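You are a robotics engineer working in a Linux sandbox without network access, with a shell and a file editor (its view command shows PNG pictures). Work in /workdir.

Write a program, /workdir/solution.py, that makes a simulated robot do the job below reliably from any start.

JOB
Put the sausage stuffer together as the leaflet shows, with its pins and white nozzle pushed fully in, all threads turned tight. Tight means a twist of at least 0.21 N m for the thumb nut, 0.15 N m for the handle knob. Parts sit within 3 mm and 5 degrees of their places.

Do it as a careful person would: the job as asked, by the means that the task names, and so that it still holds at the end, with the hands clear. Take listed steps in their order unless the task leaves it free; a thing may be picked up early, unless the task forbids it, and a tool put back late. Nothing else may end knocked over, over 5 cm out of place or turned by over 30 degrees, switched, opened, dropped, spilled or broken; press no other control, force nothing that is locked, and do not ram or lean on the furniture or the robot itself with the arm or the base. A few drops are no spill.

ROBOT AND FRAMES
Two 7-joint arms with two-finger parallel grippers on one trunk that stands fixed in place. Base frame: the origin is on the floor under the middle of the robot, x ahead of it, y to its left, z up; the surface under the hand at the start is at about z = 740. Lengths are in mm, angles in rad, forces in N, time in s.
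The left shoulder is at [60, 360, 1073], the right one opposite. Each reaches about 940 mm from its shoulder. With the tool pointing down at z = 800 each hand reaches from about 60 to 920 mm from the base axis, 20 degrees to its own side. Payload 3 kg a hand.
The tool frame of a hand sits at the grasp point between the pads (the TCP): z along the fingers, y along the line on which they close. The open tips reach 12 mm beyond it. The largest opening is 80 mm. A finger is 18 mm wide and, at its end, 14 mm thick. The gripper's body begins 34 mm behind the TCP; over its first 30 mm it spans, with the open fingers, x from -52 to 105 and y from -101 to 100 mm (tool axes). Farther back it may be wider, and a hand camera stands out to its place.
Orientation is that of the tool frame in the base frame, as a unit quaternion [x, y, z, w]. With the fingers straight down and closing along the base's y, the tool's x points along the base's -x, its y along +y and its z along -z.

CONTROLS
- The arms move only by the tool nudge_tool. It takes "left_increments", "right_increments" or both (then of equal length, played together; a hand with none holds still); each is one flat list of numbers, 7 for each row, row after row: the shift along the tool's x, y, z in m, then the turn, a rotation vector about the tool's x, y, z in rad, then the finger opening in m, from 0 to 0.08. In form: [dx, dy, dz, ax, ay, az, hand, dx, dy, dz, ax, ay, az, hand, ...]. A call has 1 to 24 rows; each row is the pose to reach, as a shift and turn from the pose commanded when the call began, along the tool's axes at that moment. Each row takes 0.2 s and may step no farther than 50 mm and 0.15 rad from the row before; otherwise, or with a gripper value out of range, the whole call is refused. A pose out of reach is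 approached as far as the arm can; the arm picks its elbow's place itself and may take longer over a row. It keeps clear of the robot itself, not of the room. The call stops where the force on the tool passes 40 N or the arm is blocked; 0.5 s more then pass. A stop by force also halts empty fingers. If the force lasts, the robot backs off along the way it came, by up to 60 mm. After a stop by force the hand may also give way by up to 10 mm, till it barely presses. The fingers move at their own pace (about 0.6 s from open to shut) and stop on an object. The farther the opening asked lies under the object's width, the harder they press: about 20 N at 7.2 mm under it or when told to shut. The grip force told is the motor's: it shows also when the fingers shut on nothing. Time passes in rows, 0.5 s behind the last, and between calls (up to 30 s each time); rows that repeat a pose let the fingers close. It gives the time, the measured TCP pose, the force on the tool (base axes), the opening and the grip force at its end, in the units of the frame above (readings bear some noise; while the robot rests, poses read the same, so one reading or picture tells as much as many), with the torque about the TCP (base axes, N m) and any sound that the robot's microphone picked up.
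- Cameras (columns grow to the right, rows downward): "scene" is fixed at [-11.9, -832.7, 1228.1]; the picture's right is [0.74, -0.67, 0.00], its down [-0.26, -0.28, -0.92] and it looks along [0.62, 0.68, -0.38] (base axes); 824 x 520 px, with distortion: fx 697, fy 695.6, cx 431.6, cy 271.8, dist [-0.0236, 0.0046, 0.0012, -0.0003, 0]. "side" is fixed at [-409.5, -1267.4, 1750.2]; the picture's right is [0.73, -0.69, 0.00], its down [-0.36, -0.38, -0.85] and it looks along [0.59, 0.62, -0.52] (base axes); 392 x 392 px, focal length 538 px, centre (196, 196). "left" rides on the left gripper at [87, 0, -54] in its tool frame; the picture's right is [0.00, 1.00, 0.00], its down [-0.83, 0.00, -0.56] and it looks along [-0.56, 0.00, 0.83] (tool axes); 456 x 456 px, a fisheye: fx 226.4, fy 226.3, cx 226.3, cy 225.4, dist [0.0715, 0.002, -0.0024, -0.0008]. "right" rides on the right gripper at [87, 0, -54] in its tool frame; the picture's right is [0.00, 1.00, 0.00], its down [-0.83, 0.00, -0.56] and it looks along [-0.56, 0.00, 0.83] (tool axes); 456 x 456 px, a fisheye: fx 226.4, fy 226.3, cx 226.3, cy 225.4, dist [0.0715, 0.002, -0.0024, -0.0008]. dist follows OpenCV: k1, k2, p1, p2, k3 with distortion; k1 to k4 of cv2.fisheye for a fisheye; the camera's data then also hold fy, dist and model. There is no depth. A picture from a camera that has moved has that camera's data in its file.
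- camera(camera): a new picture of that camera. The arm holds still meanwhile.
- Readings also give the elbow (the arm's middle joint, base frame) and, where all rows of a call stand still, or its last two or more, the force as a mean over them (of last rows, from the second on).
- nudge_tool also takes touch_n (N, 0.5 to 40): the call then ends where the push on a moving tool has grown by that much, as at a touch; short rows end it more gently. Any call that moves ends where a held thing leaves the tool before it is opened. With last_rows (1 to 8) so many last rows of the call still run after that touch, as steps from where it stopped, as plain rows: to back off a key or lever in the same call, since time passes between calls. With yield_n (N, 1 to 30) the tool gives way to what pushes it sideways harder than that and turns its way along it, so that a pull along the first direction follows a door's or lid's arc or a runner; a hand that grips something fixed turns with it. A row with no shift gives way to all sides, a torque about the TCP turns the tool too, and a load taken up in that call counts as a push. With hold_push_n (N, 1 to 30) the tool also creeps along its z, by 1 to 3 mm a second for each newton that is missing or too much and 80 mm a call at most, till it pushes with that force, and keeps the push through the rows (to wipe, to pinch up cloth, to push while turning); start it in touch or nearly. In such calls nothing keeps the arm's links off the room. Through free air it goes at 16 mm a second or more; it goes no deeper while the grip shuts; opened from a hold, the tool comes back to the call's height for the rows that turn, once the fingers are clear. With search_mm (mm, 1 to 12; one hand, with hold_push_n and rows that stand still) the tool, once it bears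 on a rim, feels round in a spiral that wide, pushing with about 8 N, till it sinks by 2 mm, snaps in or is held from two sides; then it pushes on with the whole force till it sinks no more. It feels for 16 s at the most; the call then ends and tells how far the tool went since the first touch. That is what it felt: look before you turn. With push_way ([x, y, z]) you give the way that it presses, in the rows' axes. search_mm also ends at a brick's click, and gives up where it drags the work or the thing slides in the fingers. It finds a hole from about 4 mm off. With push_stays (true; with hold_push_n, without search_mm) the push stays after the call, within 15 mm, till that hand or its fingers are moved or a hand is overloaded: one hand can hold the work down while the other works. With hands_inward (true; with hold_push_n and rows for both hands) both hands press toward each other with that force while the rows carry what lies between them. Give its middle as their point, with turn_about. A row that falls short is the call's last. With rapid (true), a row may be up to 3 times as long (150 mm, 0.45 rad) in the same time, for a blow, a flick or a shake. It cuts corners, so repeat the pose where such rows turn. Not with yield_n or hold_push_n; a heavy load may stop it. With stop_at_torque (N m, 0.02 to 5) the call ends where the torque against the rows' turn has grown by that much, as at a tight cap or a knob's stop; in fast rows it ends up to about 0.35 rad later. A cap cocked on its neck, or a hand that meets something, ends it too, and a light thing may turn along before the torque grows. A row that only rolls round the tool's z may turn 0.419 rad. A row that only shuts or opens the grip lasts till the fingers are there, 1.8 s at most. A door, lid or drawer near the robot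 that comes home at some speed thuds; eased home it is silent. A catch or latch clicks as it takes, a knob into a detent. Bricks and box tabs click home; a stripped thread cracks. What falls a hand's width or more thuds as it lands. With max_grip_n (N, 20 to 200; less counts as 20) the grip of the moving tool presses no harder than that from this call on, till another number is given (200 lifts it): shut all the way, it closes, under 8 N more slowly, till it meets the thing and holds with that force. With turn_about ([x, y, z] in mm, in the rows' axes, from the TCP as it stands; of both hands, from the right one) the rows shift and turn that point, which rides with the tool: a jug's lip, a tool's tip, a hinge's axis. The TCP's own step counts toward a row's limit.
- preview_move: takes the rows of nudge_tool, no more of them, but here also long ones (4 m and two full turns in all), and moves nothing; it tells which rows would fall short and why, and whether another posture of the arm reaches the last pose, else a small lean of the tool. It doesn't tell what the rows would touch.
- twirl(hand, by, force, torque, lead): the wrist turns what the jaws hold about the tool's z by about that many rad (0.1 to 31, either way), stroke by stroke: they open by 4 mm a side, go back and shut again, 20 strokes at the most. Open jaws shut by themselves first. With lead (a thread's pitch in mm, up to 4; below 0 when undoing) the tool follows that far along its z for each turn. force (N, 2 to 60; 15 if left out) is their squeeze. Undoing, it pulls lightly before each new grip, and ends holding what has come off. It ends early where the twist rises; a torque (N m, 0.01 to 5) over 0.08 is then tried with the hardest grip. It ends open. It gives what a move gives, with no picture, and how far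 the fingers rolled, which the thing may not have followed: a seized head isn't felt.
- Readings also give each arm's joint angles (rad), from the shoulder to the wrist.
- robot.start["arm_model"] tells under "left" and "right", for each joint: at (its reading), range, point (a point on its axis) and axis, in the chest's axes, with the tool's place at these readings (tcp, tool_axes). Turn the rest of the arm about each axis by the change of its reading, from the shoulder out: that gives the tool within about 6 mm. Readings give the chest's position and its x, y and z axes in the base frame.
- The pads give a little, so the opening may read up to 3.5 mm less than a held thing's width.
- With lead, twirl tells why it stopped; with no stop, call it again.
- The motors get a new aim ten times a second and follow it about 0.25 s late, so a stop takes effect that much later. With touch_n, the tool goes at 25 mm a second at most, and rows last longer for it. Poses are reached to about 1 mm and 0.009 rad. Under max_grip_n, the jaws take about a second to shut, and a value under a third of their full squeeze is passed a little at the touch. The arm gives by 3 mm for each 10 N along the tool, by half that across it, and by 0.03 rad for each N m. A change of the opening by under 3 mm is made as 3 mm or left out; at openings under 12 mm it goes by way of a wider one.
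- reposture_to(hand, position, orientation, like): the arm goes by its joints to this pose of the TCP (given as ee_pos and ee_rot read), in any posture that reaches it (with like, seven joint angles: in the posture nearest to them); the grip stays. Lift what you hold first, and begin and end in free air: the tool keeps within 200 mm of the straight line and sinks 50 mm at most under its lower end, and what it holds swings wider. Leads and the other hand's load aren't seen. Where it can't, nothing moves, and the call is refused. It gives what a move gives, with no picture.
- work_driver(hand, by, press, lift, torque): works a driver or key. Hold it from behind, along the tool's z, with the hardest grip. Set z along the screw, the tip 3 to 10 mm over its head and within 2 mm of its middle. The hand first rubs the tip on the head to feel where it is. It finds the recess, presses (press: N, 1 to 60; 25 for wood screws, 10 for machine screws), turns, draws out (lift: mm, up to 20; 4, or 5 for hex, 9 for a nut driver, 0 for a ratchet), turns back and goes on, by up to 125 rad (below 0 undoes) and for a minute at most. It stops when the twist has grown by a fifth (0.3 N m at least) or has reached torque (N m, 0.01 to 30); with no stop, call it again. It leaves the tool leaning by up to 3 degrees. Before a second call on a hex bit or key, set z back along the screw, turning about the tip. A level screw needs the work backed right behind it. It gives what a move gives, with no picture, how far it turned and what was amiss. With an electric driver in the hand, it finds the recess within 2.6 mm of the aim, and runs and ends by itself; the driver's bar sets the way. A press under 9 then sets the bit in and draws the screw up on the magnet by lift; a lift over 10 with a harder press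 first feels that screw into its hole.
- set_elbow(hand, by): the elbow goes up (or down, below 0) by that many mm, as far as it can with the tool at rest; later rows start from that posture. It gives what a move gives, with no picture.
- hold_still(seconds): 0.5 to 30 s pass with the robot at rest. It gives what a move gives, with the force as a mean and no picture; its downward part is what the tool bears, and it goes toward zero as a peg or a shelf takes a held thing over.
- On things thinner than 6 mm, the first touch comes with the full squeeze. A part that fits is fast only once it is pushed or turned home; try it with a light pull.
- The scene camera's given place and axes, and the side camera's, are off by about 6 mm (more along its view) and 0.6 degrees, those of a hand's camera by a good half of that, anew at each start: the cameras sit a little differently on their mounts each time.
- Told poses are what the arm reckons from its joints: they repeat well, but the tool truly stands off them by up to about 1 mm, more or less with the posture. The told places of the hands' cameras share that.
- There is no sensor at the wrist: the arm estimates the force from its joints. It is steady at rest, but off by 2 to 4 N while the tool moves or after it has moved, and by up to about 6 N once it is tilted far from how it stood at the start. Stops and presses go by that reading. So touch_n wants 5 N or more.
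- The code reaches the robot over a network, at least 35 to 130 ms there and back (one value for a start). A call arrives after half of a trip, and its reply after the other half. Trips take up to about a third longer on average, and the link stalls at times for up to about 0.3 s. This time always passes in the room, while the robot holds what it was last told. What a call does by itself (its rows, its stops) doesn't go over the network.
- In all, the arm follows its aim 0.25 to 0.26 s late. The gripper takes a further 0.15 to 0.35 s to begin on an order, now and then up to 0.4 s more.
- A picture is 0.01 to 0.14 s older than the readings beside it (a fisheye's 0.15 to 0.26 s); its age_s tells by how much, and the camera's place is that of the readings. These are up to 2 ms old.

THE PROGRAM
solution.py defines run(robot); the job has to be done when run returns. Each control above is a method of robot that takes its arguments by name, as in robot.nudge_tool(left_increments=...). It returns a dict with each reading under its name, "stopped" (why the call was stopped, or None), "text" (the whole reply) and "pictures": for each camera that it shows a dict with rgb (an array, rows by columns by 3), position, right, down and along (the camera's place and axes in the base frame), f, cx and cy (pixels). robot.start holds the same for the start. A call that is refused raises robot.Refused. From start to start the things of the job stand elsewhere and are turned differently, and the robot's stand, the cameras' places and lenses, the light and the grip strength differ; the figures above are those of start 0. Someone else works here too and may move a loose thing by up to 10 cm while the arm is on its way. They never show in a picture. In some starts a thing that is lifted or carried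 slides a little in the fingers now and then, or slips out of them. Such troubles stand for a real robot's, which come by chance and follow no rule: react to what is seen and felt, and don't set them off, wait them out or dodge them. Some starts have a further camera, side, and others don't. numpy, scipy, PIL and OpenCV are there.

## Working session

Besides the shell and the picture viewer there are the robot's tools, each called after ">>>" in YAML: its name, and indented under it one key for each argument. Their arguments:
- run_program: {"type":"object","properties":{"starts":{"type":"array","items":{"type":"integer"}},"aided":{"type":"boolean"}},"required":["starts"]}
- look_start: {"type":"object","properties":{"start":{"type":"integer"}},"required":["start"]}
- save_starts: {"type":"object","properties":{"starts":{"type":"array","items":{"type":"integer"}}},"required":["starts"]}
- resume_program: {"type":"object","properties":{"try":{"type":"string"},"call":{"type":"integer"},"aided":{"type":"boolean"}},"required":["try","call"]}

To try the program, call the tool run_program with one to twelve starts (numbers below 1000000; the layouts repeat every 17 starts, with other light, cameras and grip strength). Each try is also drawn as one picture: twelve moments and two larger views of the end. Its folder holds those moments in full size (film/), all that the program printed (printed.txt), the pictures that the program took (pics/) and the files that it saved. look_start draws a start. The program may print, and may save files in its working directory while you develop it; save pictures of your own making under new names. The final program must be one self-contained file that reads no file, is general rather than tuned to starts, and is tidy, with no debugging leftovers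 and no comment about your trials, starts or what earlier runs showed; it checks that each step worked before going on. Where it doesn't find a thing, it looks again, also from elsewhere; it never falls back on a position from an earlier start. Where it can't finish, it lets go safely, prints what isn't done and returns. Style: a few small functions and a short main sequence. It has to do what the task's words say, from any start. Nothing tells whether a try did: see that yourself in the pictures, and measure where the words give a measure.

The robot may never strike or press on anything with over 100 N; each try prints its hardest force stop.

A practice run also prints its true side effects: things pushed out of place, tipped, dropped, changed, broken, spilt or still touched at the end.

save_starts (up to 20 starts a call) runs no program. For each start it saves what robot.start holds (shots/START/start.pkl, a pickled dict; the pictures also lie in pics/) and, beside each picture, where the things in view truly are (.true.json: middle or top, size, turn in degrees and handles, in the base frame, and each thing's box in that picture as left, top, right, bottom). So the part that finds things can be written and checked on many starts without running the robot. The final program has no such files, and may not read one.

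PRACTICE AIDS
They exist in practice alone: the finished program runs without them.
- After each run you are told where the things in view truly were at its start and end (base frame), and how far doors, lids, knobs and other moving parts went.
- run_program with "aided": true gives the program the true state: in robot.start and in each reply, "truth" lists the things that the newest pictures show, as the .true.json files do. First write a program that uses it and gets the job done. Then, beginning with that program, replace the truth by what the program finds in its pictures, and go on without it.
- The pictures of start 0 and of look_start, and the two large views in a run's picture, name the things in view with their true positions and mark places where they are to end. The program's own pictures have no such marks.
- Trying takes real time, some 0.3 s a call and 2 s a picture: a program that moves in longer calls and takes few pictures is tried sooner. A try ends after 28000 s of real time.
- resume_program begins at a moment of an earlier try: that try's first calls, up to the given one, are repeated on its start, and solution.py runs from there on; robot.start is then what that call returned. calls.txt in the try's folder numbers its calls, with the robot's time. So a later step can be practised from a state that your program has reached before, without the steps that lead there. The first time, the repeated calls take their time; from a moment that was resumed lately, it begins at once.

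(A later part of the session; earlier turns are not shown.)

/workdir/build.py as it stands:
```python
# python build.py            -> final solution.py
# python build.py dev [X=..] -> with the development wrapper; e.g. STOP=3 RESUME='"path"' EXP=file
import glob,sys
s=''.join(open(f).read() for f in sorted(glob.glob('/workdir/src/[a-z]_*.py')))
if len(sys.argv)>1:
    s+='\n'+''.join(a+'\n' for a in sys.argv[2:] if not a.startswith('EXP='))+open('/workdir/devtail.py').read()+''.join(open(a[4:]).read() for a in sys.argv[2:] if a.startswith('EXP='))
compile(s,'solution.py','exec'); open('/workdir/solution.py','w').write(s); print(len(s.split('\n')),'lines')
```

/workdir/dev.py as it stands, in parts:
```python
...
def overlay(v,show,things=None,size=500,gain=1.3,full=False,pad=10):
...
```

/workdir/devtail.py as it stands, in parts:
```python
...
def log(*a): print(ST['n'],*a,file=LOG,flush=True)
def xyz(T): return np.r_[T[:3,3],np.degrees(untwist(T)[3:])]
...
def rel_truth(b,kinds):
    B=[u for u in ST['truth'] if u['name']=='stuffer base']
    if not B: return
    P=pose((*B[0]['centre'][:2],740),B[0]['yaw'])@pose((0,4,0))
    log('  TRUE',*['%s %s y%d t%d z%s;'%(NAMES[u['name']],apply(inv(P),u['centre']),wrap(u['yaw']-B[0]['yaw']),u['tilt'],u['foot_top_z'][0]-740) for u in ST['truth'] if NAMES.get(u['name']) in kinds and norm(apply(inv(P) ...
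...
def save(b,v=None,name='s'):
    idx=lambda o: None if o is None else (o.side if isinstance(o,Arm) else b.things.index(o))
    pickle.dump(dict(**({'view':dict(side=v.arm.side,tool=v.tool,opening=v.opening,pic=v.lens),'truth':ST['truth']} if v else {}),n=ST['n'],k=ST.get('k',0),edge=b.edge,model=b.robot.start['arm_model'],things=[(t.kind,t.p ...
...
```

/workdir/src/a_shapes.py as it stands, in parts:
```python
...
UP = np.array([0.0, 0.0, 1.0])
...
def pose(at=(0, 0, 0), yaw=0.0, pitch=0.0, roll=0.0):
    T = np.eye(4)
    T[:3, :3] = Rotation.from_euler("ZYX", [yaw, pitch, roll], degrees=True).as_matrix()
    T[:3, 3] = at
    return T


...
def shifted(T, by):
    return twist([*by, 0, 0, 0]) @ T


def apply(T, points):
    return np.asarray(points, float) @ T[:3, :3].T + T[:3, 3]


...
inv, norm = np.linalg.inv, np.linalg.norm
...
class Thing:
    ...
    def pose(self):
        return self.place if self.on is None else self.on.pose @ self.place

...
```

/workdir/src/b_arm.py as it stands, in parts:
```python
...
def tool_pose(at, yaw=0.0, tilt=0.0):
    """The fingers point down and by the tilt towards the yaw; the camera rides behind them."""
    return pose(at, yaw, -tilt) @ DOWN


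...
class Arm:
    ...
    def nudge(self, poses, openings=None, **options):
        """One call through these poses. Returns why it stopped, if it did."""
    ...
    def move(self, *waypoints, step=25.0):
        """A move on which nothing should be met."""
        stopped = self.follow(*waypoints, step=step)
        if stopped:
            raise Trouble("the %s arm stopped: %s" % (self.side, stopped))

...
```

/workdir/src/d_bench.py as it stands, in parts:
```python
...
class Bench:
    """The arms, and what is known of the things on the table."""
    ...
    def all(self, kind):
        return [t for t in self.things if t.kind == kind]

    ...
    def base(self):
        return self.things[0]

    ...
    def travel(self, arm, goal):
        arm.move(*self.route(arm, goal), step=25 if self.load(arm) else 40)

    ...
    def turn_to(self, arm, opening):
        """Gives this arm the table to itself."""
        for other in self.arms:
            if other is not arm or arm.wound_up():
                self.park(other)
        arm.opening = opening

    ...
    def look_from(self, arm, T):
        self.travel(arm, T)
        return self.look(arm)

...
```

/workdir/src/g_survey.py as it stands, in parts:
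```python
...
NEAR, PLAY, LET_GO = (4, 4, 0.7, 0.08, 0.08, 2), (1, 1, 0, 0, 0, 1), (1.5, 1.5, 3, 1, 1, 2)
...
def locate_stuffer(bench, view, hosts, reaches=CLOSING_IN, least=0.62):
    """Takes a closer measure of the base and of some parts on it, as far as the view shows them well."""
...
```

```bash
cd /workdir; cat src/e_grips.py src/f_plan.py
```

```text
# ---------------------------------------------------------------- how parts are held and where they go

class Grip:
    """The tool's pose in the part's frame, the part's width there, and how little this grip is liked."""

    def __init__(self, tool, width, cost=0.0):
        self.tool, self.width, self.cost, self.opening = tool, width, cost, min(max(width + 24, 30), 80)


def grips(at, yaws, tilts, width, frame=np.eye(4), cost=0):
    """Grips at a point of a part that stands, or that lies as in frame; the first tilt is the best."""
    return [Grip(inv(frame) @ tool_pose(at, yaw, tilt), width, cost + abs(tilt - tilts[0]) / 8) for yaw in yaws for tilt in tilts]


def turning_grip(kind, rest, along, width, above=0.0, yaw=-90):
    """A flat grip on a part that lies in an unusual rest. Tipping the hand the other way turns the part by a quarter."""
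    T = rests(kind)[rest]
    at = apply(T, UP * along) + UP * above
    return [Grip(inv(T) @ tool_pose((*at[:2], max(at[2], TABLE + 16)), yaw, -50), width, 6)]


GRIPS = {
    "yellow nozzle": grips((0, 0, 86), [0], (0, -20, 20), 14.5) + grips((0, 0, 75), [0], (40, -40), 16, cost=4)
    + turning_grip("yellow nozzle", 1, 75, 16),
    "column": grips((0, 0, 145), [0], (0, 15, -15), 14) + grips((0, 0, 145), [90], (0, 15, -15), 20)
    + turning_grip("column", 1, 143, 20) + turning_grip("column", 2, 143, 14),
    "pin": grips((0, -26, 8.5), [90], (24, 29), 18, LYING),
    "barrel": [g for a in (0, 15, 30) for side in (-1, 1)
               for g in grips(apply(pose(yaw=a * side), (0, -41.5, 101)), [a * side + 90 - 90 * side], (0, 15, -15), 3)],
    "white nozzle": grips((0, -60, 2.5), [90], (0, 10), 20.5, LYING) + grips((0, -46, 3.5), [90], (22,), 21.5, LYING, 2),
    "plunger": grips((0, 0, 188), [0], (0, -20), 14),
    "cover": grips((0, 0, 28), [0], (-50, -46, -54), 30),
    "bar": grips((13, 0, 14.5), [0], (-35, -30), 32) + grips((38, 0, 13.5), [0], (0,), 32),
    "nut": grips((0, 0, 18), [0], (0,), 30),
    "handle": grips((0, 0, 14), [0], (0,), 26),
    "knob": grips((0, 0, 18), [0], (0,), 26.5),
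}
# Grips that serve only to move a part on the table or to turn it over.
SPARE_GRIPS = {
    "pin": grips((0, -17, 6), [90, -90], (0,), 18, LYING) + grips((0, -17, 8.5), [90, -90], (-25,), 18, LYING)
    + grips((0, 0, 7.5), [0, 180], (0, 15), 59, LYING, 8) + turning_grip("pin", 1, 14, 18),
    "white nozzle": grips((0, -50, 2.5), [-90], (0,), 21, LYING),
    "cover": grips((0, 0, 26), [0], (0, -25), 30),
    "bar": grips((0, 0, 14), [0], (0,), 32),
    "nut": grips((0, 0, 18), [0], (-25,), 30) + turning_grip("nut", 1, 17, 30) + turning_grip("nut", 2, 5, 30),
    "knob": grips((0, 0, 18), [0], (-25,), 26.5) + turning_grip("knob", 1, 17, 26.5) + turning_grip("knob", 2, 7, 26.5),
    "handle": grips((0, 0, 16), [0], (-25,), 26),
}

# Grips for pushing a part home that is already in its hole.
PUSH_GRIPS = {"pin": grips((0, -29, 4), [90], (33, 28), 18, LYING), "white nozzle": GRIPS["white nozzle"]}

# A part goes onto its host against its own z, over the stroke. Some are let go short of home, to be pushed or screwed on.
Seat = collections.namedtuple("Seat", "kind host place stroke short torque", defaults=(0, 0))
SEATS = [
    Seat("yellow nozzle", None, pose((67.4, 50, 16)), 29),
    *(Seat("column", None, pose((x, 0, 16)), 40) for x in (-88, 88)),
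    *(Seat("pin", None, pose((x, -10.2, 40.5)) @ LYING, 32, 7) for x in (-88, 88)),
    Seat("barrel", None, pose((0, -0.5, 16)), 20),
    Seat("white nozzle", "barrel", pose((0, -47.5, 40.5)) @ LYING, 25, 1.5),
    Seat("plunger", "barrel", pose((0, 0, 20)), 111),
    Seat("cover", "plunger", pose((0, 0, 123)), 117),
    Seat("bar", "plunger", pose((0, 0, 166)), 74),
    *(Seat("nut", "column", pose((x, 0, 178)), 14, 7, 0.21) for x in (-88, 88)),
    Seat("handle", "plunger", pose((0, 0, 210)), 30),
    Seat("knob", "plunger", pose((0, 0, 226)), 14, 7, 0.15),
]
PITCH = 1.25


# ---------------------------------------------------------------- planning

Hold = collections.namedtuple("Hold", "cost arm grip place tool")
Move = collections.namedtuple("Move", "cost part pick put seat")
Drag = collections.namedtuple("Drag", "cost thing arm tool shift")
Strokes = collections.namedtuple("Strokes", "cost arm tool sweep steady")
MIDDLE = np.array([560, 0, TABLE])


def cheapest(options):
    return min((o for o in options if o and o[0] < np.inf), key=lambda o: o[0], default=None)


def discomfort(bench, arm, poses, opening, ignore=(), limit=np.inf):
    """The cost of going through these poses; infinite where the arm would not reach or would touch something."""
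    cost = max(map(arm.effort, poses))
    for T in poses:
        room = bench.room(arm, T, opening, ignore, 20) if cost < limit else 0
        cost += (40 / room - 2) / len(poses) if room >= 3 else np.inf
    return cost


def lifting(T):
    return [shifted(T, UP * height) for height in (0, 25, 50)]


def holds(bench, part, place, pairs, motion=lifting, leans=(0,)):
    """For each pair of an arm and a grip that can, the easiest way to go through a motion with the part at a place."""
    spins = [place @ pose(yaw=yaw) for yaw in range(0, 360, PERIODS.get(part.kind, 15))]
    for arm, grip in pairs:
        best = Hold(np.inf, arm, grip, None, None)
        options = [(P, P @ grip.tool @ pose(pitch=lean), lean) for P in spins for lean in leans if (P @ grip.tool)[2, 2] < -0.4]
        for P, T, lean in sorted(options, key=lambda option: abs(option[2]) + arm.effort(option[1])):
            cost = abs(lean) + discomfort(bench, arm, motion(T), grip.opening, [part], best.cost - abs(lean))
            best = Hold(cost, arm, grip, P, T) if cost < best.cost else best
        if best.cost < np.inf:
            yield best


def pairs_of(found):
    return {(hold.arm, hold.grip): hold for hold in found}


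def pick_holds(bench, part, place=None):
    pairs = itertools.product(bench.arms, GRIPS[part.kind] + SPARE_GRIPS.get(part.kind, []))
    return holds(bench, part, part.pose if place is None else place, pairs)


def seat_holds(bench, seat):
    place = bench.base.pose @ seat.place

    def motion(T):
        poses = [shifted(T, place[:3, 2] * left) for left in np.linspace(seat.short, seat.stroke + 12, 3)]
        return poses + [poses[0] @ pose(yaw=yaw) for yaw in (30, 60) if seat.torque]

    return holds(bench, Thing(seat.kind, place), place, itertools.product(bench.arms, GRIPS[seat.kind]), motion)


def push_hold(bench, seat):
    place = bench.base.pose @ seat.place
    found = holds(bench, bench.seated(seat) or Thing(seat.kind, place), place, itertools.product(bench.arms, PUSH_GRIPS[seat.kind]))
    return cheapest(hold._replace(cost=hold.cost + hold.grip.cost) for hold in found)


def strokes(bench, seat):
    """How a nut is turned, or the knob while the other hand steadies the handle."""
    base, grip, right, left = bench.base.pose, GRIPS[seat.kind][0], *bench.arms

    def option(arm, yaw, sweep, steady=None):
        T = base @ seat.place @ pose(UP * 3, yaw) @ grip.tool
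        poses = [T @ pose(yaw=yaw) for yaw in np.linspace(0, sweep, 7)]
        cost = 90 / sweep + discomfort(bench, arm, poses, 40, [bench.seated(seat)])
        if steady:
            cost += discomfort(bench, steady[0], [steady[1], steady[1] @ pose(-45 * UP)], 44, bench.all("handle"))
            cost += np.inf if norm(arm.forearm(T)[:, None] - steady[0].forearm(steady[1]), axis=2).min() < 190 else 0
        return Strokes(cost, arm, T, sweep, steady)

    if seat.kind == "nut":
        return cheapest(option(arm, yaw, sweep) for arm in bench.arms for yaw in np.arange(0, 360, 22.5) for sweep in (135, 90))
    return cheapest(option(arm, end + yaw, sweep, (other, base @ pose(yaw=end) @ tool_pose((43, 0, 219), 180, 67)))
                    for arm, other in ((right, left), (left, right)) for end in (0, 180)
                    for yaw, sweep in ((45, 90), (45, 45), (22.5, 45), (0, 45)))


def is_open(bench, seat):
    """Whether the hands can do all that this seat needs."""
    return any(seat_holds(bench, seat)) and (seat.kind != "pin" or push_hold(bench, seat)) and (not seat.torque or strokes(bench, seat))


def stages(bench, base_pose):
    """Each seat that is still empty, with the bench as it will be at its turn, less the loose parts."""
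    base, placed = Thing("base", base_pose), []
    for seat in SEATS:
        if not bench.seated(seat):
            yield seat, bench.with_things([base, *placed, *bench.all("holder"), *bench.all("leaflet")])
        placed.append(Thing(seat.kind, seat.place, base))


def stage_of(bench, part):
    return next(stage for stage in stages(bench, bench.base.pose) if stage[0].kind == part.kind)


def direct(bench, part, seat):
    puts = pairs_of(seat_holds(bench, seat))
    return cheapest(Move(pick.cost + pick.grip.cost + puts[key].cost, part, pick, puts[key], seat)
                    for key, pick in pairs_of(holds(bench, part, part.pose, puts)).items())


def free_spots(bench, part, away):
    """Places on the table that are clear of other things, and well away from some points; the best first."""
    reach = part.model.half.min()
    spots = np.array(list(itertools.product(np.arange(bench.edge + reach + 20, 800, 25), range(-600, 360, 25), [TABLE + 10])))
    gaps = [t.model.distance(apply(inv(t.pose), spots)) - (30 if t.model.half[2] > 40 else 0) for t in bench.things if t is not part]
    gaps = np.min(gaps + [norm(spots[:, :2] - point[:2], axis=1) - 190 for point in away], 0) - reach
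    merit = np.where(gaps > 18, np.minimum(gaps, 90) - 0.1 * norm(spots - MIDDLE, axis=1), -np.inf)
    while merit.max() > -np.inf:
        spot = spots[merit.argmax()]
        merit[norm(spots - spot, axis=1) < 55] = -np.inf
        yield spot * [1, 1, 0]


def gap_round(bench, thing, place, most):
    """How near the thing would come to others at this place."""
    return min(t.model.gap(thing.model, inv(t.pose) @ place, most) for t in bench.things if not t.rides(thing) and t is not thing.on)


def lies_free(bench, part, place):
    return apply(place, part.model.cloud)[:, 0].min() > bench.edge and gap_round(bench, part, place, 18) >= 18


def transfer(bench, part, away=(), held=None):
    """A move of the part to a place on the table from which it can go to its seat, or that is a step towards that."""
    seat, later = stage_of(bench, part)
    goals, ways = pairs_of(seat_holds(later, seat)), rests(part.kind)
    picks = pairs_of([held] if held else sorted(pick_holds(bench, part), key=lambda hold: hold.cost + hold.grip.cost)[:12])
    now = int(np.argmin([abs(T[2, 2] - part.pose[2, 2]) for T in ways]))
    both = later.with_things(later.things + bench.loose())

    def move_to(place, rank):
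        puts = pairs_of(holds(bench, part, place, picks, leans=(0, 13, -13, 26, -26) if held else (0,) if rank == now else (0, 13)))
        move = cheapest(Move(put.cost + put.grip.cost + picks[key].cost, part, picks[key], put, None) for key, put in puts.items())
        onward = (hold.cost + hold.grip.cost + goals[hold.arm, hold.grip].cost for hold in holds(both, part, place, goals))
        return move and move._replace(cost=move.cost + min(onward, default=100 * (1 + rank) + norm(place[:3, 3] - MIDDLE) / 10))

    moves = []
    for spot in itertools.islice(free_spots(bench, part, away), 60 * bool(picks)):
        places = [(shifted(T, spot), rank) for rank, rest in enumerate(ways[:now + 1]) for T in turnings(part.kind, rest, 30)]
        moves.append(cheapest(move_to(place, rank) for place, rank in places if lies_free(bench, part, place)))
        if sum(move.cost < 40 for move in moves if move) >= 3:
            break
    return cheapest(moves)


def drag(bench, thing, contact, shift, tilts=(0,), ignore=()):
    """The easiest way for closed fingers to come down at the contact and to move on by the shift."""
    def option(arm, T):
        cost = discomfort(bench, arm, lifting(T), 0, ignore)
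        return Drag(cost + discomfort(bench, arm, [shifted(T, k * shift) for k in (0.5, 1)], 0, [thing], 50 - cost), thing, arm, T, shift)

    return cheapest(option(arm, tool_pose(contact + UP * abs(tilt) / 10, heading(shift) + yaw, tilt))
                    for arm in bench.arms for yaw in range(0, 360, 15) for tilt in tilts)


def drag_free(bench, part, depth):
    """The first of so many drags that take a low part to where a hand can grip it."""
    later, others = stage_of(bench, part)[1], [t for t in bench.things if t is not part]
    middle, is_low = apply(part.pose, part.model.middle), apply(part.pose, part.model.cloud)[:, 2].max() < TABLE + 45

    def option(way, length):
        places = [shifted(part.pose, k * length * way) for k in (0.3, 0.6, 0.8, 1)]
        if min(gap_round(bench, part, P, 6) for P in places) >= 6 and (depth > 1 or all(any(pick_holds(later, part, P)) for P in places[2:])):
            behind = next(k for k in range(200) if part.model.distance(apply(inv(part.pose), [middle - k * way]))[0] > 28)
            move = drag(bench, part, [*(middle - behind * way)[:2], TABLE + 15], (length + 15) * way, (0, 15, 28, -16, -28))
            moved = Thing(part.kind, places[-1])
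            return move and (depth == 1 or drag_free(bench.with_things(others + [moved]), moved, depth - 1)) and move

    for length in (35, 55, 80, 110, 145) if part.on is None and is_low else ():
        move = cheapest(option(pose(yaw=heading(part.pose[:, 0]) + yaw)[:3, 0], length) for yaw in range(0, 360, 18))
        if move:
            return move


def in_the_way(bench, point, possible):
    """The loose part near a point that keeps something from being possible."""
    near = sorted(bench.loose(), key=lambda t: t.model.distance(apply(inv(t.pose), [point + UP * 60]))[0])[:6]
    for count in range(len(near)):
        for blocker in near[count:]:
            if possible(bench.with_things([t for t in bench.things if t is not blocker and t not in near[:count]])):
                return blocker


def put_aside(bench, part, away, depth=3):
    """A move that takes the part away from these points, or that makes it possible to pick it."""
    if part and depth:
        return transfer(bench, part, away) or put_aside(
            bench, in_the_way(bench, part.pose[:3, 3], lambda fewer: part in fewer.things and any(pick_holds(fewer, part))),
            [*away, part.pose[:3, 3]], depth - 1) or drag_free(bench, part, 1) or drag_free(bench, part, 2)


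def base_move(bench):
    """If some seat is out of reach: a move that clears the base's way, or the drag by its ring to a better place."""
    base = bench.base
    fixed = bench.with_things([t for t in bench.things if t not in bench.loose()])
    for shift in sorted(map(np.array, itertools.product(range(-270, 91, 30), range(-210, 211, 30), [0])), key=norm):
        path = [shifted(base.pose, k * shift) for k in np.linspace(0.25, 1, 4)]
        if shift.any() and (path[-1][0, 3] < bench.edge + 75 or min(gap_round(fixed, base, P, 12) for P in path) < 12):
            continue
        if all(is_open(later, seat) for seat, later in stages(bench, path[-1])):
            if not shift.any():
                return None
            contact = base.pose[:3, 3] + 24 * unit(shift) + UP * 29.5
            blocker = next((t for t in bench.loose() if min(t.model.gap(base.model, inv(t.pose) @ P, 20) for P in path) < 20), None)
            blocker = blocker or not drag(bench, base, contact, shift, ignore=[base]) and in_the_way(
                bench, contact, lambda fewer: drag(fewer, base, contact, shift, ignore=[base]))
            move = put_aside(bench, blocker, [P[:3, 3] for P in path]) or not blocker and drag(bench, base, contact, shift + 7 * unit(shift), ignore=[base])
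            if move:
                return move


def early_move(bench):
    """A move that rescues a part which the growing stuffer would hem in."""
    for part in bench.loose():
        if not any(pick_holds(stage_of(bench, part)[1], part)):
            move = put_aside(bench, part, [bench.base.pose[:3, 3]])
            if move:
                return move


def seat_move(bench, seat):
    """The move that fills the seat, or one that prepares for that."""
    parts, middle = [t for t in bench.loose() if t.kind == seat.kind], bench.base.pose[:3, 3]
    if not is_open(bench, seat):
        place = (bench.base.pose @ seat.place)[:3, 3]
        return put_aside(bench, in_the_way(bench, place, lambda fewer: is_open(fewer, seat)), [middle, place])
    return (cheapest(direct(bench, part, seat) for part in parts) or cheapest(transfer(bench, part) for part in parts)
            or cheapest(put_aside(bench, part, [middle]) for part in parts))


def next_move(bench, seat):
    move = base_move(bench) or early_move(bench) or seat_move(bench, seat)
    if not move:
        raise Trouble("no way to bring the %s to its place" % seat.kind)
    return move
```

```bash
cd /workdir; cat src/g_survey.py src/h_work.py src/i_main.py
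```

```text
# ---------------------------------------------------------------- keeping track of the things

LOOKOUTS = {"right": [(520, -500), (520, -190), (760, -190), (740, -480)], "left": [(520, 310), (520, 50), (740, 60), (760, 310)]}
DETOURS = [pose(), pose((-80, -30, 0), 50), pose((40, -100, 0), -50)]
# How far off things may be: the base from near by, a part in its socket, a part that was just let go, and parts in the hand.
NEAR, PLAY, LET_GO = (4, 4, 0.7, 0.08, 0.08, 2), (1, 1, 0, 0, 0, 1), (1.5, 1.5, 3, 1, 1, 2)
HELD = {None: (2, 0.7, 2, 0.5, 2, 0.3), "barrel": (3, 0.7, 2, 1, 2, 5), **dict.fromkeys(("pin", "nut", "knob"), (1, 0.5, 1, 0.1, 0.2, 0.1))}
CLOSING_IN = (8, 5, 3, 2, 1.5, 1.2)


def shows(views, thing, things):
    """Whether the thing is to be seen where it is thought to be."""
    share, count = agreement(views, thing, things)
    return count > 15 and (share > (0.5 if thing.kind == "column" else 0.65) or share > 0.38 and colouring(views, thing, things)[0] > 0.15)


def tour(bench, detour):
    """Pictures from high above the whole table."""
    views = []
    for arm in bench.arms:
        bench.turn_to(arm, 80)
        for spot in LOOKOUTS[arm.side]:
            arm.move(arm.within_reach(pose((*spot, TABLE + 335)) @ detour @ tool_pose((0, 0, 0), 0, -10)), step=40)
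            views.append(bench.look(arm))
        if not arm.mount.any():
            find_pads(views[-4:])
            fit(views[-4:], {}, [], (4, 2.5, 1.5), [arm])
    return views


def search(bench, thing, views, lost, thorough):
    """Looks for a lost thing all over the table, in its usual rest or in any."""
    known, before = [t for t in bench.things if not any(t.rides(other) for other in lost if other is not thing)], (thing.place, thing.on)
    find(thing, views, known, rests(thing.kind)[:None if thorough else 1])
    turn_right(views, thing, known)
    if thing is bench.base:
        fit(views, {thing: FLAT}, known, (4, 2.5, 1.5, 1.2), bench.arms)
    if shows(views, thing, known):
        return True
    thing.place, thing.on = before
    return False


def survey(bench):
    """Finds out where everything is, and looks again from elsewhere while something is missing."""
    views, lost = [], [t for t in bench.things if t.on is None or t is bench.handled]
    for detour in DETOURS:
        views += tour(bench, detour)
        for thing in lost:
            fit(views, {thing: PLAY if thing.on else FLAT}, bench.things)
        lost = [t for t in lost if not shows(views, t, bench.things)]
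        for thing in list(lost):
            if search(bench, thing, views, lost, thing is bench.handled or len(views) > 8):
                lost.remove(thing)
        if not lost:
            fit(views, {t: FLAT for t in bench.things if t.on is None and t.kind != "leaflet"}, bench.things, (2, 1.5, 1.2), bench.arms)
            bench.edge = bench.edge or min(apply(t.pose, t.model.cloud)[:, 0].min() for t in bench.things)
            return
    raise Trouble("cannot find the " + ", ".join(t.kind for t in lost))


def check_neighbours(bench, view):
    for thing in bench.things:
        if thing.on is None and thing.kind in GRIPS and norm((thing.pose - view.tool)[:2, 3]) < 200:
            colour, in_sight = colouring([view], thing, bench.things)
            if in_sight > 0.8 and colour < 0.08 and agreement([view], thing, bench.things, 3)[0] < 0.5:
                raise Trouble("the %s is no longer where it was" % thing.kind)


def turn_right(views, thing, things):
    """Tells the front from the back of a thing whose ends are much alike."""
    if thing.on is None and thing.kind in LOOKALIKES:
        try_places(thing, [thing.place @ T for T in LOOKALIKES[thing.kind]], views, things, 1.5)
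        fit(views, {thing: FLAT}, things)


def locate(bench, view, thing, from_above):
    """Takes a closer measure of a thing that stands on the table or on the holder."""
    fit([view], {thing.on or thing: FLAT}, bench.things, CLOSING_IN)
    if thing.on:
        fit([view], {thing: PLAY}, bench.things, (2, 1.5, 1.2))
    if from_above:
        turn_right([view], thing, bench.things)
    if not shows([view], thing, bench.things):
        raise Trouble("the %s is no longer where it was" % thing.kind)
    check_neighbours(bench, view)


def locate_held(bench, view, part):
    """Finds out how the part sits in the fingers, where it may have slid or swung."""
    def fitted(place):
        part.place = place
        fit([view], {part: HELD.get(part.kind, HELD[None])}, bench.things, CLOSING_IN[1:])
        return agreement([view], part, bench.things)[0]

    share = fitted(part.gripped)
    drops = [pose(-view.tool[2, :3] * [depth, 0, depth]) for depth in range(-3, 30)]
    swings = [pose((x, 0, z), pitch=turn) for x, z, turn in itertools.product(range(-9, 10, 3), range(-3, 19, 3), range(-24, 25, 4))]
    for slides, within, margin in ((drops, 1.5, 0.06), (swings if share < 0.5 else [], 3, 0.15)):
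        before = part.place
        try_places(part, [before] + [T @ before for T in slides], [view], bench.things, within)
        if part.place is not before and fitted(part.place) > share + margin:
            share, part.gripped = agreement([view], part, bench.things)[0], part.place
        else:
            part.place = before
    if part.on.width < 5 and not shows([view], part, bench.things):
        raise Trouble("the %s is not in the hand" % part.kind)


def locate_stuffer(bench, view, hosts, reaches=CLOSING_IN, least=0.62):
    """Takes a closer measure of the base and of some parts on it, as far as the view shows them well."""
    base, before = bench.base, {t: t.place for t in hosts}
    things = [t for t in bench.things if t.kind != "white nozzle" or t.on is not base or t in hosts]
    frame = [base] + [t for t in bench.all("column") if t.on is base]
    in_sight = sum(agreement([view], t, things)[1] for t in frame) > 120
    base.place = pose((*base.place[:2, 3], TABLE), heading(base.place[:, 0])) if in_sight else base.place
    fit([view], {base: NEAR, **hosts} if in_sight else hosts, things, reaches)
    for host in hosts:
        if agreement([view], host, things)[0] < least:
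            host.place = before[host]
    shares, counts = np.array([agreement([view], t, things) for t in frame]).T
    if in_sight and shares @ counts < 0.3 * counts.sum():
        raise Trouble("the base is no longer where it was")


def misplacement(bench, view, part):
    """How far a part on the base is seen to be off its ideal place, along its own axes."""
    locate_stuffer(bench, view, {part: LET_GO}, CLOSING_IN[1:], 0)
    if agreement([view], part, bench.things)[0] < 0.35:
        raise Trouble("the %s is not in its place" % part.kind)
    off = untwist(inv(part.ideal) @ part.place)
    part.place = part.ideal @ twist(off * [1, 1, 1, 0, 0, 1])
    return off[:3]


# ---------------------------------------------------------------- handling the parts

TWIST_DOUBT = 0.18  # N m by which the reading of a twist may be too high
PECKS = [(0, 0), (0, 0), *(pose(yaw=yaw)[:2, 0] * radius for radius in (0.9, 1.8) for yaw in (0, 180, 90, 270, 45, 225, 135, 315))]


def take(bench, part, hold):
    """Picks a part up. Returns False if the closer look calls for another plan."""
    arm, grip = hold.arm, hold.grip
    bench.turn_to(arm, grip.opening)
    bench.handled = part
    part.put(hold.place, part.on)
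    goal = hold.tool
    for from_above in (True, False):
        locate(bench, bench.look_from_above(arm, goal, 150) if from_above else bench.look_from(arm, lifting(goal)[-1]), part, from_above)
        goal = part.pose @ grip.tool
        if min(bench.room(arm, T, grip.opening, [part]) for T in lifting(goal)) < 0 or arm.strain(goal) > 1.03:
            return False
    arm.move(shifted(goal, 30 * UP))
    if arm.feel(goal, UP, 8) > 3:
        raise Trouble("the fingers came down on something at the " + part.kind)
    arm.jaws(0)
    if abs(arm.width - grip.width) > 4:
        raise Trouble("the fingers missed the " + part.kind)
    part.gripped = pose((inv(arm.pose) @ goal)[:3, 3] * [1, 0, 1]) @ inv(grip.tool)
    part.place, part.on = part.gripped, arm
    arm.move(shifted(arm.pose, 50 * UP), step=12)
    return True


def put_down(bench, part, hold):
    arm, lean = hold.arm, inv(hold.place @ hold.grip.tool) @ hold.tool

    def hovering(height):
        return shifted(hold.place, height * UP) @ inv(part.place) @ lean

    view = bench.look_from(arm, hovering(50))
    locate_held(bench, view, part)
    check_neighbours(bench, view)
    arm.move(hovering(20))
    if arm.feel(hovering(-2), UP, 6) > 12:
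        raise Trouble("the %s came down on something" % part.kind)
    part.put(hold.place)
    arm.jaws(hold.grip.opening)
    arm.move(shifted(arm.pose, 50 * UP))


def host_of(bench, seat):
    hosts = [t for t in bench.all(seat.host) if t.on is bench.base]
    return {t: PLAY for t in sorted(hosts, key=lambda t: norm((t.place - seat.place)[:2, 3]))[:1]}


def seat_frame(bench, seat):
    """The base's pose, corrected by how far the seat's host is off."""
    offs = [untwist(host.place @ inv(host.ideal)) * [1, 1, 0, 0, 0, 1] for host in host_of(bench, seat)]
    return bench.base.pose @ twist(sum(offs, np.zeros(6)))


def tool_for(bench, part, seat, left, aside=(0, 0)):
    """The pose of the hand that leaves the part so far from home."""
    return seat_frame(bench, seat) @ part.ideal @ pose((*aside, left)) @ inv(part.place)


def measure(bench, view, part, seat, reaches=CLOSING_IN[2:]):
    locate_held(bench, view, part)
    locate_stuffer(bench, view, host_of(bench, seat), reaches)


def line_up(bench, part, seat):
    """Brings the part before its seat, with looks that show both. What goes over the rod hides it, unless held aside."""
    arm = part.on
    measure(bench, bench.look_from_above(arm, tool_for(bench, part, seat, seat.stroke + 12), 60), part, seat, CLOSING_IN)
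    if seat.host == "plunger":
        sides = [tool_for(bench, part, seat, seat.stroke + 20) @ pose((0, y, 0)) for y in (-55, 55)]
        measure(bench, bench.look_from(arm, min(sides, key=lambda T: discomfort(bench, arm, [T], 0))), part, seat, CLOSING_IN)
    for left in (12, 5):
        home = tool_for(bench, part, seat, seat.short)
        if bench.room(arm, home, 0, [part]) < -2 or arm.strain(home) > 1.05:
            raise Trouble("the %s has slid too far in the fingers" % part.kind)
        measure(bench, bench.look_from(arm, tool_for(bench, part, seat, seat.stroke + left)), part, seat)


def push_in(bench, part, seat):
    """Slides the part into its seat. Where it sticks: another look, and tries round about."""
    arm, left, way = part.on, seat.stroke + 2, (bench.base.pose @ seat.place)[:3, 2]
    for count, aside in enumerate(PECKS):
        arm.settle(tool_for(bench, part, seat, left + 3, aside), 0.25)
        left = seat.short - 3 + arm.feel(tool_for(bench, part, seat, seat.short - 3, aside), way)
        if left > seat.short + 2.5 and count % 2 == 0:
            measure(bench, bench.look(arm), part, seat)
            left = (inv(bench.base.pose @ part.ideal) @ part.pose)[2, 3]
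        if left <= seat.short + 2.5:
            return True
        arm.move(shifted(arm.pose, 3 * way))
    return False


def install(bench, part, hold, seat):
    arm, part.ideal, way = hold.arm, inv(bench.base.pose) @ hold.place, hold.place[:3, 2]
    line_up(bench, part, seat)
    legs = [seat._replace(short=33), seat._replace(host=None, stroke=28)] if seat.kind == "bar" else [seat]
    if not all(push_in(bench, part, leg) for leg in legs):
        arm.move(tool_for(bench, part, seat, seat.stroke + 10), step=10)
        raise Trouble("the %s does not go in" % part.kind)
    place = inv(bench.base.pose) @ part.pose
    if seat.torque:
        arm.move(arm.pose @ pose(UP * PITCH / 6, 60))
    part.place, part.on = part.ideal @ pose((inv(part.ideal) @ place)[:3, 3]), bench.base
    arm.jaws(hold.grip.opening)
    arm.move(shifted(arm.pose, 35 * way if seat.kind == "pin" else 45 * UP))
    if misplacement(bench, bench.look(arm), part)[2] > seat.short + 4:
        raise Trouble("the %s is not in its place" % part.kind)


def push_home(bench, seat):
    """Grips a pin or the nozzle again and pushes it in, till it is seen to be home."""
    part, hold = bench.seated(seat), push_hold(bench, seat)
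    if not hold:
        raise Trouble("no hand gets at the " + seat.kind)
    arm, planned = hold.arm, inv(bench.base.pose) @ hold.tool
    bench.turn_to(arm, hold.grip.opening)
    for _ in range(3):
        way = (bench.base.pose @ seat.place)[:3, 2]
        misplacement(bench, bench.look_from(arm, shifted(bench.base.pose @ planned, 10 * way + 40 * UP)), part)
        left, goal = (inv(seat_frame(bench, seat) @ part.ideal) @ part.pose)[2, 3], seat_frame(bench, seat) @ planned
        if left < 0.9:
            return
        arm.move(shifted(goal, left * way + 25 * UP))
        if arm.feel(shifted(goal, left * way), UP, 8) > 3:
            raise Trouble("the fingers came down on something at the " + part.kind)
        arm.jaws(0)
        part.place = part.ideal @ pose(UP * max(arm.feel(shifted(goal, -3 * way), way) - 3, 0))
        arm.jaws(hold.grip.opening)
        arm.move(shifted(arm.pose, 25 * UP))
    raise Trouble("the %s does not go home" % seat.kind)


def holds_twist(arm, start, sweep, torque):
    """Grips again where the twirl stopped and turns on in small steps. Tells whether the twist came up to the torque,
    or the part stayed behind and forced the jaws apart, twice."""
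    angle = (heading((inv(start) @ arm.pose)[:, 0]) + 10) % 45 - 10
    arm.move(start @ pose(yaw=angle))
    arm.jaws(0)
    snug, proofs = arm.width, 0
    for angle in np.arange(angle + 5, sweep + 12, 5):
        arm.move(start @ pose(yaw=angle))
        snug, proofs = min(snug, arm.width), proofs + (arm.twist > torque or arm.width > snug + 0.5)
        if proofs == 2:
            break
    arm.jaws(40)
    return proofs == 2


def tighten(bench, seat):
    """Screws a nut or the knob down, stroke by stroke, and proves that it is tight."""
    part, plan = bench.seated(seat), strokes(bench, seat)
    if not plan:
        raise Trouble("no hand gets at the " + seat.kind)
    arm, planned = plan.arm, inv(bench.base.pose)
    bench.turn_to(arm, 44)
    locate_stuffer(bench, bench.look_from(arm, shifted(plan.tool, 45 * UP)), host_of(bench, seat))
    start = seat_frame(bench, seat) @ planned @ plan.tool
    if plan.steady:
        steady(bench, plan.steady[0], seat_frame(bench, seat) @ planned @ plan.steady[1])
    arm.feel(start, UP, 8)
    idle = []
    for _ in range(int(14 * 360 / plan.sweep)):
        idle.append(arm.twist)
        reply = arm.read(bench.robot.twirl(hand=arm.side, by=np.radians(plan.sweep), force=60, torque=seat.torque, lead=PITCH))
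        arm.opening = 40
        if "twist" in (reply["stopped"] or "") and holds_twist(arm, start, plan.sweep, np.mean(idle) + seat.torque + TWIST_DOUBT):
            break
        arm.move(start)
    else:
        raise Trouble("the %s does not get tight" % seat.kind)
    arm.move(shifted(arm.pose, 45 * UP))
    if plan.steady:
        plan.steady[0].jaws(44)
        plan.steady[0].move(plan.steady[0].pose @ pose(-45 * UP))
    part.place = part.ideal
    if misplacement(bench, bench.look(arm), part)[2] > 3:
        raise Trouble("the %s is tight before it is down" % seat.kind)


def steady(bench, arm, goal):
    """Takes hold of the handle, so that the plunger does not turn with the knob."""
    arm.opening = 44
    bench.travel(arm, goal @ pose(-45 * UP))
    if arm.feel(goal, -goal[:3, 2], 8) > 4:
        raise Trouble("the fingers did not get round the handle")
    arm.jaws(0)


def shove(bench, move):
    """Drags a thing over the table with the closed fingers."""
    arm, thing, planned = move.arm, move.thing, inv(move.thing.pose)
    bench.turn_to(arm, 50)
    locate(bench, bench.look_from_above(arm, move.tool, 150), thing, True)
    goal = shifted(move.tool, (thing.pose @ planned @ move.tool - move.tool)[:3, 3] * [1, 1, 0])
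    arm.jaws(0)
    bench.travel(arm, shifted(goal, 50 * UP))
    if arm.feel(goal, UP, 8) > 4:
        raise Trouble("the fingers came down on something at the " + thing.kind)
    arm.move(shifted(goal, move.shift), step=10)
    arm.move(shifted(arm.pose, -5 * unit(move.shift)))
    arm.move(shifted(arm.pose, 50 * UP))
    thing.put(shifted(thing.pose, move.shift - (7 if thing is bench.base else 15) * unit(move.shift)))
    survey(bench)


def let_go(bench):
    """Puts down what a hand still holds, and parks the arms."""
    for arm in bench.arms:
        for part in bench.load(arm):
            arm.jaws(0)
            if arm.width > 5 or shows([bench.look(arm)], part, bench.things):
                grip = Grip(inv(part.place), arm.width)
                move = transfer(bench, part, held=Hold(0, arm, grip, None, None))
                if not move:
                    raise Trouble("no place to put the %s down" % part.kind)
                put_down(bench, part, move.put)
            else:
                part.put(pose())
        if arm.opening == 0 and arm.width > 5:
            arm.jaws(min(arm.width + 15, 80))
        if arm.pose[2, 3] < TABLE + 300:
            arm.follow(arm.pose @ pose(-40 * UP), step=20)
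    for arm in bench.arms:
        bench.park(arm)


# ---------------------------------------------------------------- the job

def fill(bench, seat):
    """Does one step of the leaflet, with whatever has to be moved for it first."""
    for _ in range(12):
        if bench.seated(seat):
            break
        move = next_move(bench, seat)
        if isinstance(move, Drag):
            shove(bench, move)
        elif take(bench, move.part, move.pick):
            install(bench, move.part, move.put, seat) if move.seat else put_down(bench, move.part, move.put)
    else:
        raise Trouble("no way to bring the %s to its place" % seat.kind)
    if seat.short > 5:
        (tighten if seat.torque else push_home)(bench, seat)


def run(robot):
    bench, undone = Bench(robot), list(SEATS)
    for _ in range(12):
        try:
            let_go(bench)
            survey(bench)
            while undone:
                fill(bench, undone[0])
                undone.pop(0)
            for seat in SEATS:
                if seat.kind in PUSH_GRIPS:
                    push_home(bench, seat)
            let_go(bench)
            return print("The stuffer is put together.")
        except (Trouble, robot.Refused) as trouble:
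            print("Setback:", trouble)
    try:
        let_go(bench)
    except (Trouble, robot.Refused) as trouble:
        print("Setback:", trouble)
    print("Not done:", ", ".join(seat.kind for seat in undone) or "the last check of the pins and the nozzle")
```

View /workdir/runs/052_start0/a2.png

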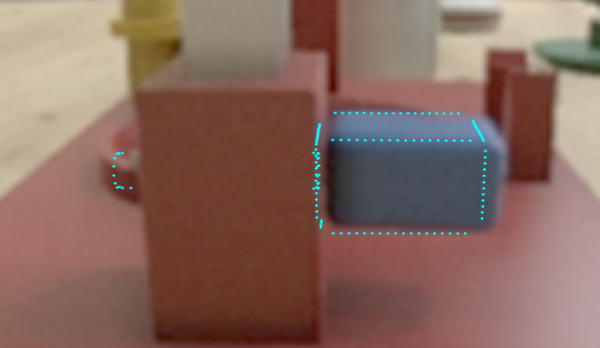

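```bash
cd /workdir; ls runs | tail -12; ls v | tail -20; ls runs/052_start0 | head -30; cat runs/052_start0/log.txt | head -30; ls runs/047_start0/s*.pkl; grep -n "STEP" runs/047_start0/log.txt; cat lg.sh ed.py; sed -n '/^def experiment/,$p' solution.py
```

```text
041_start16
042_start16
043_start0
044_start0
045_start0
046_start0
047_start0
048_start0
049_start0
050_start0
051_start0
052_start0
m.png
m17.pkl
m18.pkl
m19.pkl
m20.pkl
m21.pkl
m22.pkl
m23.pkl
m24.pkl
m25.pkl
o1.txt
o2.txt
q.py
s1.txt
s17.png
s19.png
s2.txt
s21.png
s23.png
top.png
a2.png
calls.txt
film
film.png
log.txt
pics
printed.txt
solution.py
209   TRUE pin [-88.0 -11.0  40.0] y0 t2 z31.0;
214    !! nudge_tool right joints allow a turn about the tool's z of: [5.061, -1.222] | the right forearm leant on something, up to 25 N | stops so far: 1 | stopped in row 3 (right hand): the arm was blocked (forearm on something outside); the commanded pose is now the measured on
214 Traceback (most recent call last):
  File "solution.py", line 1616, in run
    try: globals().get('experiment',_run)(R)
         ~~~~~~~~~~~~~~~~~~~~~~~~~~~~~~~~^^^
  File "solution.py", line 1631, in experiment
    r.opening=0; b.travel(r,B@tool_pose((-40,100,70),-90,0)); r.move(B@tool_pose((-40,100,16),-90,0)); r.feel(B@tool_pose((-40,76,16),-90,0),UP,5)
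                                                              ~~~~~~^^^^^^^^^^^^^^^^^^^^^^^^^^^^^^^^^
  File "solution.py", line 1575, in mv
    def mv(s,*a,**k): _mv(s,*a,**k); ST.get('tq',[]).append((round(float(s.twist),2),s.width))
                      ~~~^^^^^^^^^^
  File "solution.py", line 382, in move
    raise Trouble("the %s arm stopped: %s" % (self.side, stopped))
<run_path>.Trouble: the right arm stopped: stopped in row 3 (right hand): the arm was blocked (forearm on something outside); the commanded pose is now the measured one

214 END t 343/230 cpu 1 mem 100
runs/047_start0/s104.pkl
runs/047_start0/s141.pkl
runs/047_start0/s203.pkl
runs/047_start0/s28.pkl
runs/047_start0/s283.pkl
runs/047_start0/s312.pkl
runs/047_start0/s344.pkl
runs/047_start0/s372.pkl
runs/047_start0/s400.pkl
runs/047_start0/s76.pkl
2:28 STEP 0 yellow nozzle
24:76 STEP 1 column
39:104 STEP 2 column
57:141 STEP 3 pin
85:203 STEP 4 pin
120:283 STEP 5 barrel
135:312 STEP 6 white nozzle
151:344 STEP 7 plunger
166:372 STEP 8 cover
181:400 STEP 9 bar
#!/bin/bash
# lg.sh [run] [from call] : compact log
d=$(ls -d /workdir/runs/${1:-*}_* | tail -1); echo $d; awk -v n=${2:-0} '$1+0>=n || $1!~/^[0-9]/' $d/log.txt | grep -v "^[0-9]*   stuffer.*[0-9]/[0-9]*$" | sed 's/  */ /g; s/\[ /[/g; s/\.0\([] ]\)/\1/g; s/true-est/e/; s/ yaw [-0-9]*//; s/tilt /t/; s/agr //g' | sed -E "s/(left|right) joints allow a turn[^|]*\|?//" | cut -c1-${3:-170} | head -${4:-260}
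def sub(f,a,b,n=1):
    f=f if '/' in f or '.' in f else __import__('glob').glob(f'/workdir/src/{f}_*.py')[0]
    s=open(f).read(); assert s.count(a)>=1,('NOT FOUND',f,a); assert n==0 or s.count(a)==1,('MANY',f,a); open(f,'w').write(s.replace(a,b))
def between(f,a,b,new):
    f=f if '/' in f or '.' in f else __import__('glob').glob(f'/workdir/src/{f}_*.py')[0]
    s=open(f).read(); i=s.index(a); j=s.index(b,i+1) if b else len(s); open(f,'w').write(s[:i]+new+s[j:])
def experiment(R):
    b=Bench(R); r,l=b.arms; B=b.base.pose; pin=[t for t in b.all('pin') if t.on is b.base][0]
    b.turn_to(l,60)
    def shot(tag):
        l.opening=80
        v=b.look_from(l,B@tool_pose((-118,-18,88),0,38)); rel_truth(b,{'pin'})
        cv2.imwrite(tag+'2.png',overlay(v,[pin],b.things,size=600,pad=30,gain=1.8))
    try: shot('a')
    except Trouble as e: log(e)
    l.opening=0; b.travel(l,B@tool_pose((-88,-75,60),90,33)); l.move(B@tool_pose((-88,-62,44.5),90,33))
    r.opening=0; b.travel(r,B@tool_pose((-40,100,70),-90,0)); r.move(B@tool_pose((-40,100,16),-90,0)); r.feel(B@tool_pose((-40,76,16),-90,0),UP,5)
    for f in (10,18,28,38):
        l.feel(B@tool_pose((-88,-36,44.5),90,33),B[:3,1],f); log(apply(inv(B),l.pose[:3,3])); R.camera(camera='scene'); rel_truth(b,{'pin'}); log([(u['centre'],u['yaw']) for u in ST['truth'] if 'base' in u['name']]); l.move(shifted(l.pose,-12*B[:3,1]))
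```

```bash
cd /workdir; cat > v/e1.py <<'E'
def experiment(R):
    b=Bench(R); r,l=b.arms; pin=[t for t in b.all('pin') if t.on is b.base][0]
    b.turn_to(l,60)
    def shot(tag):
        l.opening=80
        v=b.look_from(l,b.base.pose@tool_pose((-118,-18,88),0,38))
        locate_stuffer(b,v,{pin:LET_GO},(12,8,5,3,2,1.5,1.2),0); log(tag,'PIN',xyz(pin.place)); rel_truth(b,{'pin'})
        cv2.imwrite(tag+'.png',overlay(v,[pin,b.base],b.things,size=600,pad=30,gain=1.8))
        np.save(tag+'.npy',v.rgb)
    shot('a')
    for k,(step,n) in enumerate(((3,7),(22,1),(26,1))):
        B=b.base.pose
        l.opening=0; b.travel(l,B@tool_pose((-88,-75,60),90,33)); l.move(B@tool_pose((-88,-62,44.5),90,33))
        l.nudge([B@tool_pose((-88,-62+step*(i+1),44.5),90,33) for i in range(n)]); log(apply(inv(B),l.pose[:3,3]),l.reply['left_force'],l.reply['text'][-200:].replace('\n','|'))
        l.move(B@tool_pose((-88,-65,44.5),90,33)); l.move(shifted(l.pose,30*UP))
        shot('bcd'[k])
E
python build.py dev RESUME='"/workdir/runs/047_start0/s203.pkl"' EXP=v/e1.py MAXT=600; head -5 runs/052_start0/calls.txt; grep -n "^203\|^ 203" runs/047_start0/calls.txt | head
```

```text
1635 lines
1 1.0 s nudge_tool
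2 4.2 s nudge_tool
3 5.9 s nudge_tool
4 7.1 s nudge_tool
5 8.3 s hold_still
203:203 311.8 s camera
```

>>> resume_program:
  try: "047_start0"
  call: 203
  aided: true

```text
start 0: the program ran to its end; ended at 370 s after 30 calls; force stops 1, the hardest at 40 N; side effects: none; picture: runs/053_start0/film.png
truly, at the start (base frame, mm): stuffer base middle [636.0, -150.0, 768.0], turned -90.0 degrees; column middle [728.0, 148.0, 834.0], turned -109.0 degrees; lock pin middle [516.0, -224.0, 748.0], turned -177.0 degrees; column middle [710.0, 96.0, 834.0], turned -109.0 degrees; lock pin middle [435.0, -8.0, 748.0], turned 150.0 degrees; stuffer barrel middle [634.0, -367.0, 797.0], turned 118.0 degrees; wide nozzle middle [646.0, 126.0, 770.0], turned -91.0 degrees; plunger middle [551.0, -572.0, 850.0], turned -177.0 degrees; barrel cover middle [476.0, -403.0, 754.0], turned -132.0 degrees; cross bar middle [583.0, 258.0, 746.0], turned 7.0 degrees; plunger handle middle [465.0, 115.0, 748.0], turned 150.0 degrees; narrow nozzle middle [692.0, 46.0, 827.0], turned -109.0 degrees; thumb nut middle [497.0, -21.0, 751.0], turned -103.0 degrees; thumb nut middle [759.0, -83.0, 751.0], turned -55.0 degrees; handle knob middle [473.0, -93.0, 752.0], turned 7.0 degrees; parts holder middle [676.0, 113.0, 767.0], turned -109.0 degrees
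truly, at the end (base frame, mm): stuffer base middle [645.0, -149.0, 768.0], turned -94.0 degrees; column middle [643.0, -237.0, 844.0], turned -94.0 degrees; lock pin middle [644.0, -61.0, 780.0], turned -93.0 degrees; column middle [655.0, -62.0, 844.0], turned -94.0 degrees; lock pin middle [435.0, -8.0, 748.0], turned 150.0 degrees; stuffer barrel middle [634.0, -367.0, 797.0], turned 118.0 degrees; wide nozzle middle [646.0, 126.0, 770.0], turned -91.0 degrees; plunger middle [551.0, -572.0, 850.0], turned -177.0 degrees; barrel cover middle [476.0, -403.0, 754.0], turned -132.0 degrees; cross bar middle [583.0, 258.0, 746.0], turned 7.0 degrees; plunger handle middle [465.0, 115.0, 748.0], turned 150.0 degrees; narrow nozzle middle [693.0, -220.0, 813.0], turned -154.0 degrees; thumb nut middle [497.0, -21.0, 751.0], turned -103.0 degrees; handle knob middle [473.0, -93.0, 752.0], turned 7.0 degrees; parts holder middle [676.0, 113.0, 767.0], turned -109.0 degrees; leaflet middle [965.0, -132.0, 873.0], turned -104.0 degrees
```

```bash
cd /workdir; cat runs/053_start0/log.txt | cut -c1-330; python -c "
import cv2,numpy as np
a=[cv2.imread(f'runs/053_start0/{k}.png') for k in 'ad']; h=min(x.shape[0] for x in a)
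cv2.imwrite('v/m.png',np.hstack([x[:h] for x in a]))"
```

```text
209   stuffer [-0.7 -2.0 -0.1 -0.1] agr 0.66/1311 pin [ 0.6 -1.3 -1.2  0.2  0.0 -1.2] agr 0.67/132 col 0.42
209 a PIN [-87.4  -9.0  39.2  90.2   1.0  -0.9]
209   TRUE pin [-88.0 -11.0  40.0] y0 t2 z31.0;
212 [-87.1 -48.0  43.5] [-18.7, 0.2, 0.3] elbow: [126.0, -386.9, 1392.3]|left joints allow a turn about the tool's z of: [5.411, -1.92]|chest position: [-0.6, 0.2, 1073.0]|chest axes: [[1.0, 0.0, 0.0004], [0.0, 1.0, 0.0], [-0.0004, 0.0, 1.0]]
217   stuffer [-0.4  4.0  0.4 -1.6] agr 0.71/1246 pin [ 0.2 -1.1  0.8  0.7  0.1 -2.4] agr 0.73/119 col 0.46
217 b PIN [-87.8 -11.0  39.4  90.7   1.9  -1.8]
217   TRUE pin [-87.8 -12.1  40.0] y0 t2 z31.0;
220 [-87.4 -46.0  43.1] [-15.9, 1.5, 0.3] 126.0, -386.9, 1392.3]|left joints allow a turn about the tool's z of: [5.411, -2.094]|chest position: [-0.6, 0.3, 1073.0]|chest axes: [[1.0, 0.0, 0.0004], [0.0, 1.0, -0.0001], [-0.0004, 0.0001, 1.0]]
225   stuffer [ 0.4  1.7 -0.5  0.6] agr 0.32/1321 pin [-0.1 -1.3 -0.5  1.0  0.0 -2.8] agr 0.47/133 col 0.44
225 c PIN [-88.1  -9.7  39.2  91.0   2.2  -2.2]
225   TRUE pin [-87.6 -12.1  40.0] y0 t2 z31.0;
228    !! nudge_tool left joints allow a turn about the tool's z of: [5.411, -1.92] | stops so far: 1, the hardest at 40 N | stopped in row 1 (left hand): the force on the tool passed its limit at 40 N (the readings are from after the stop); the commanded pose is now the measured 
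228 [-88.2 -46.7  44.5] [-4.0, 0.4, 0.6] 0]]|stops so far: 1, the hardest at 40 N|stopped in row 1 (left hand): the force on the tool passed its limit at 40 N (the readings are from after the stop); the commanded pose is now the measured one
233   stuffer [-0.5  3.3  0.3 -3.2] agr 0.70/1221 pin [-0.7 -0.6  0.7  1.1  0.1 -4.5] agr 0.72/116 col 0.43
233 d PIN [-88.7 -10.9  39.9  91.0   3.6  -3.5]
233   TRUE pin [-87.7 -11.1  40.0] y1 t2 z31.0;
233 END t 370/36 cpu 3 mem 116
```

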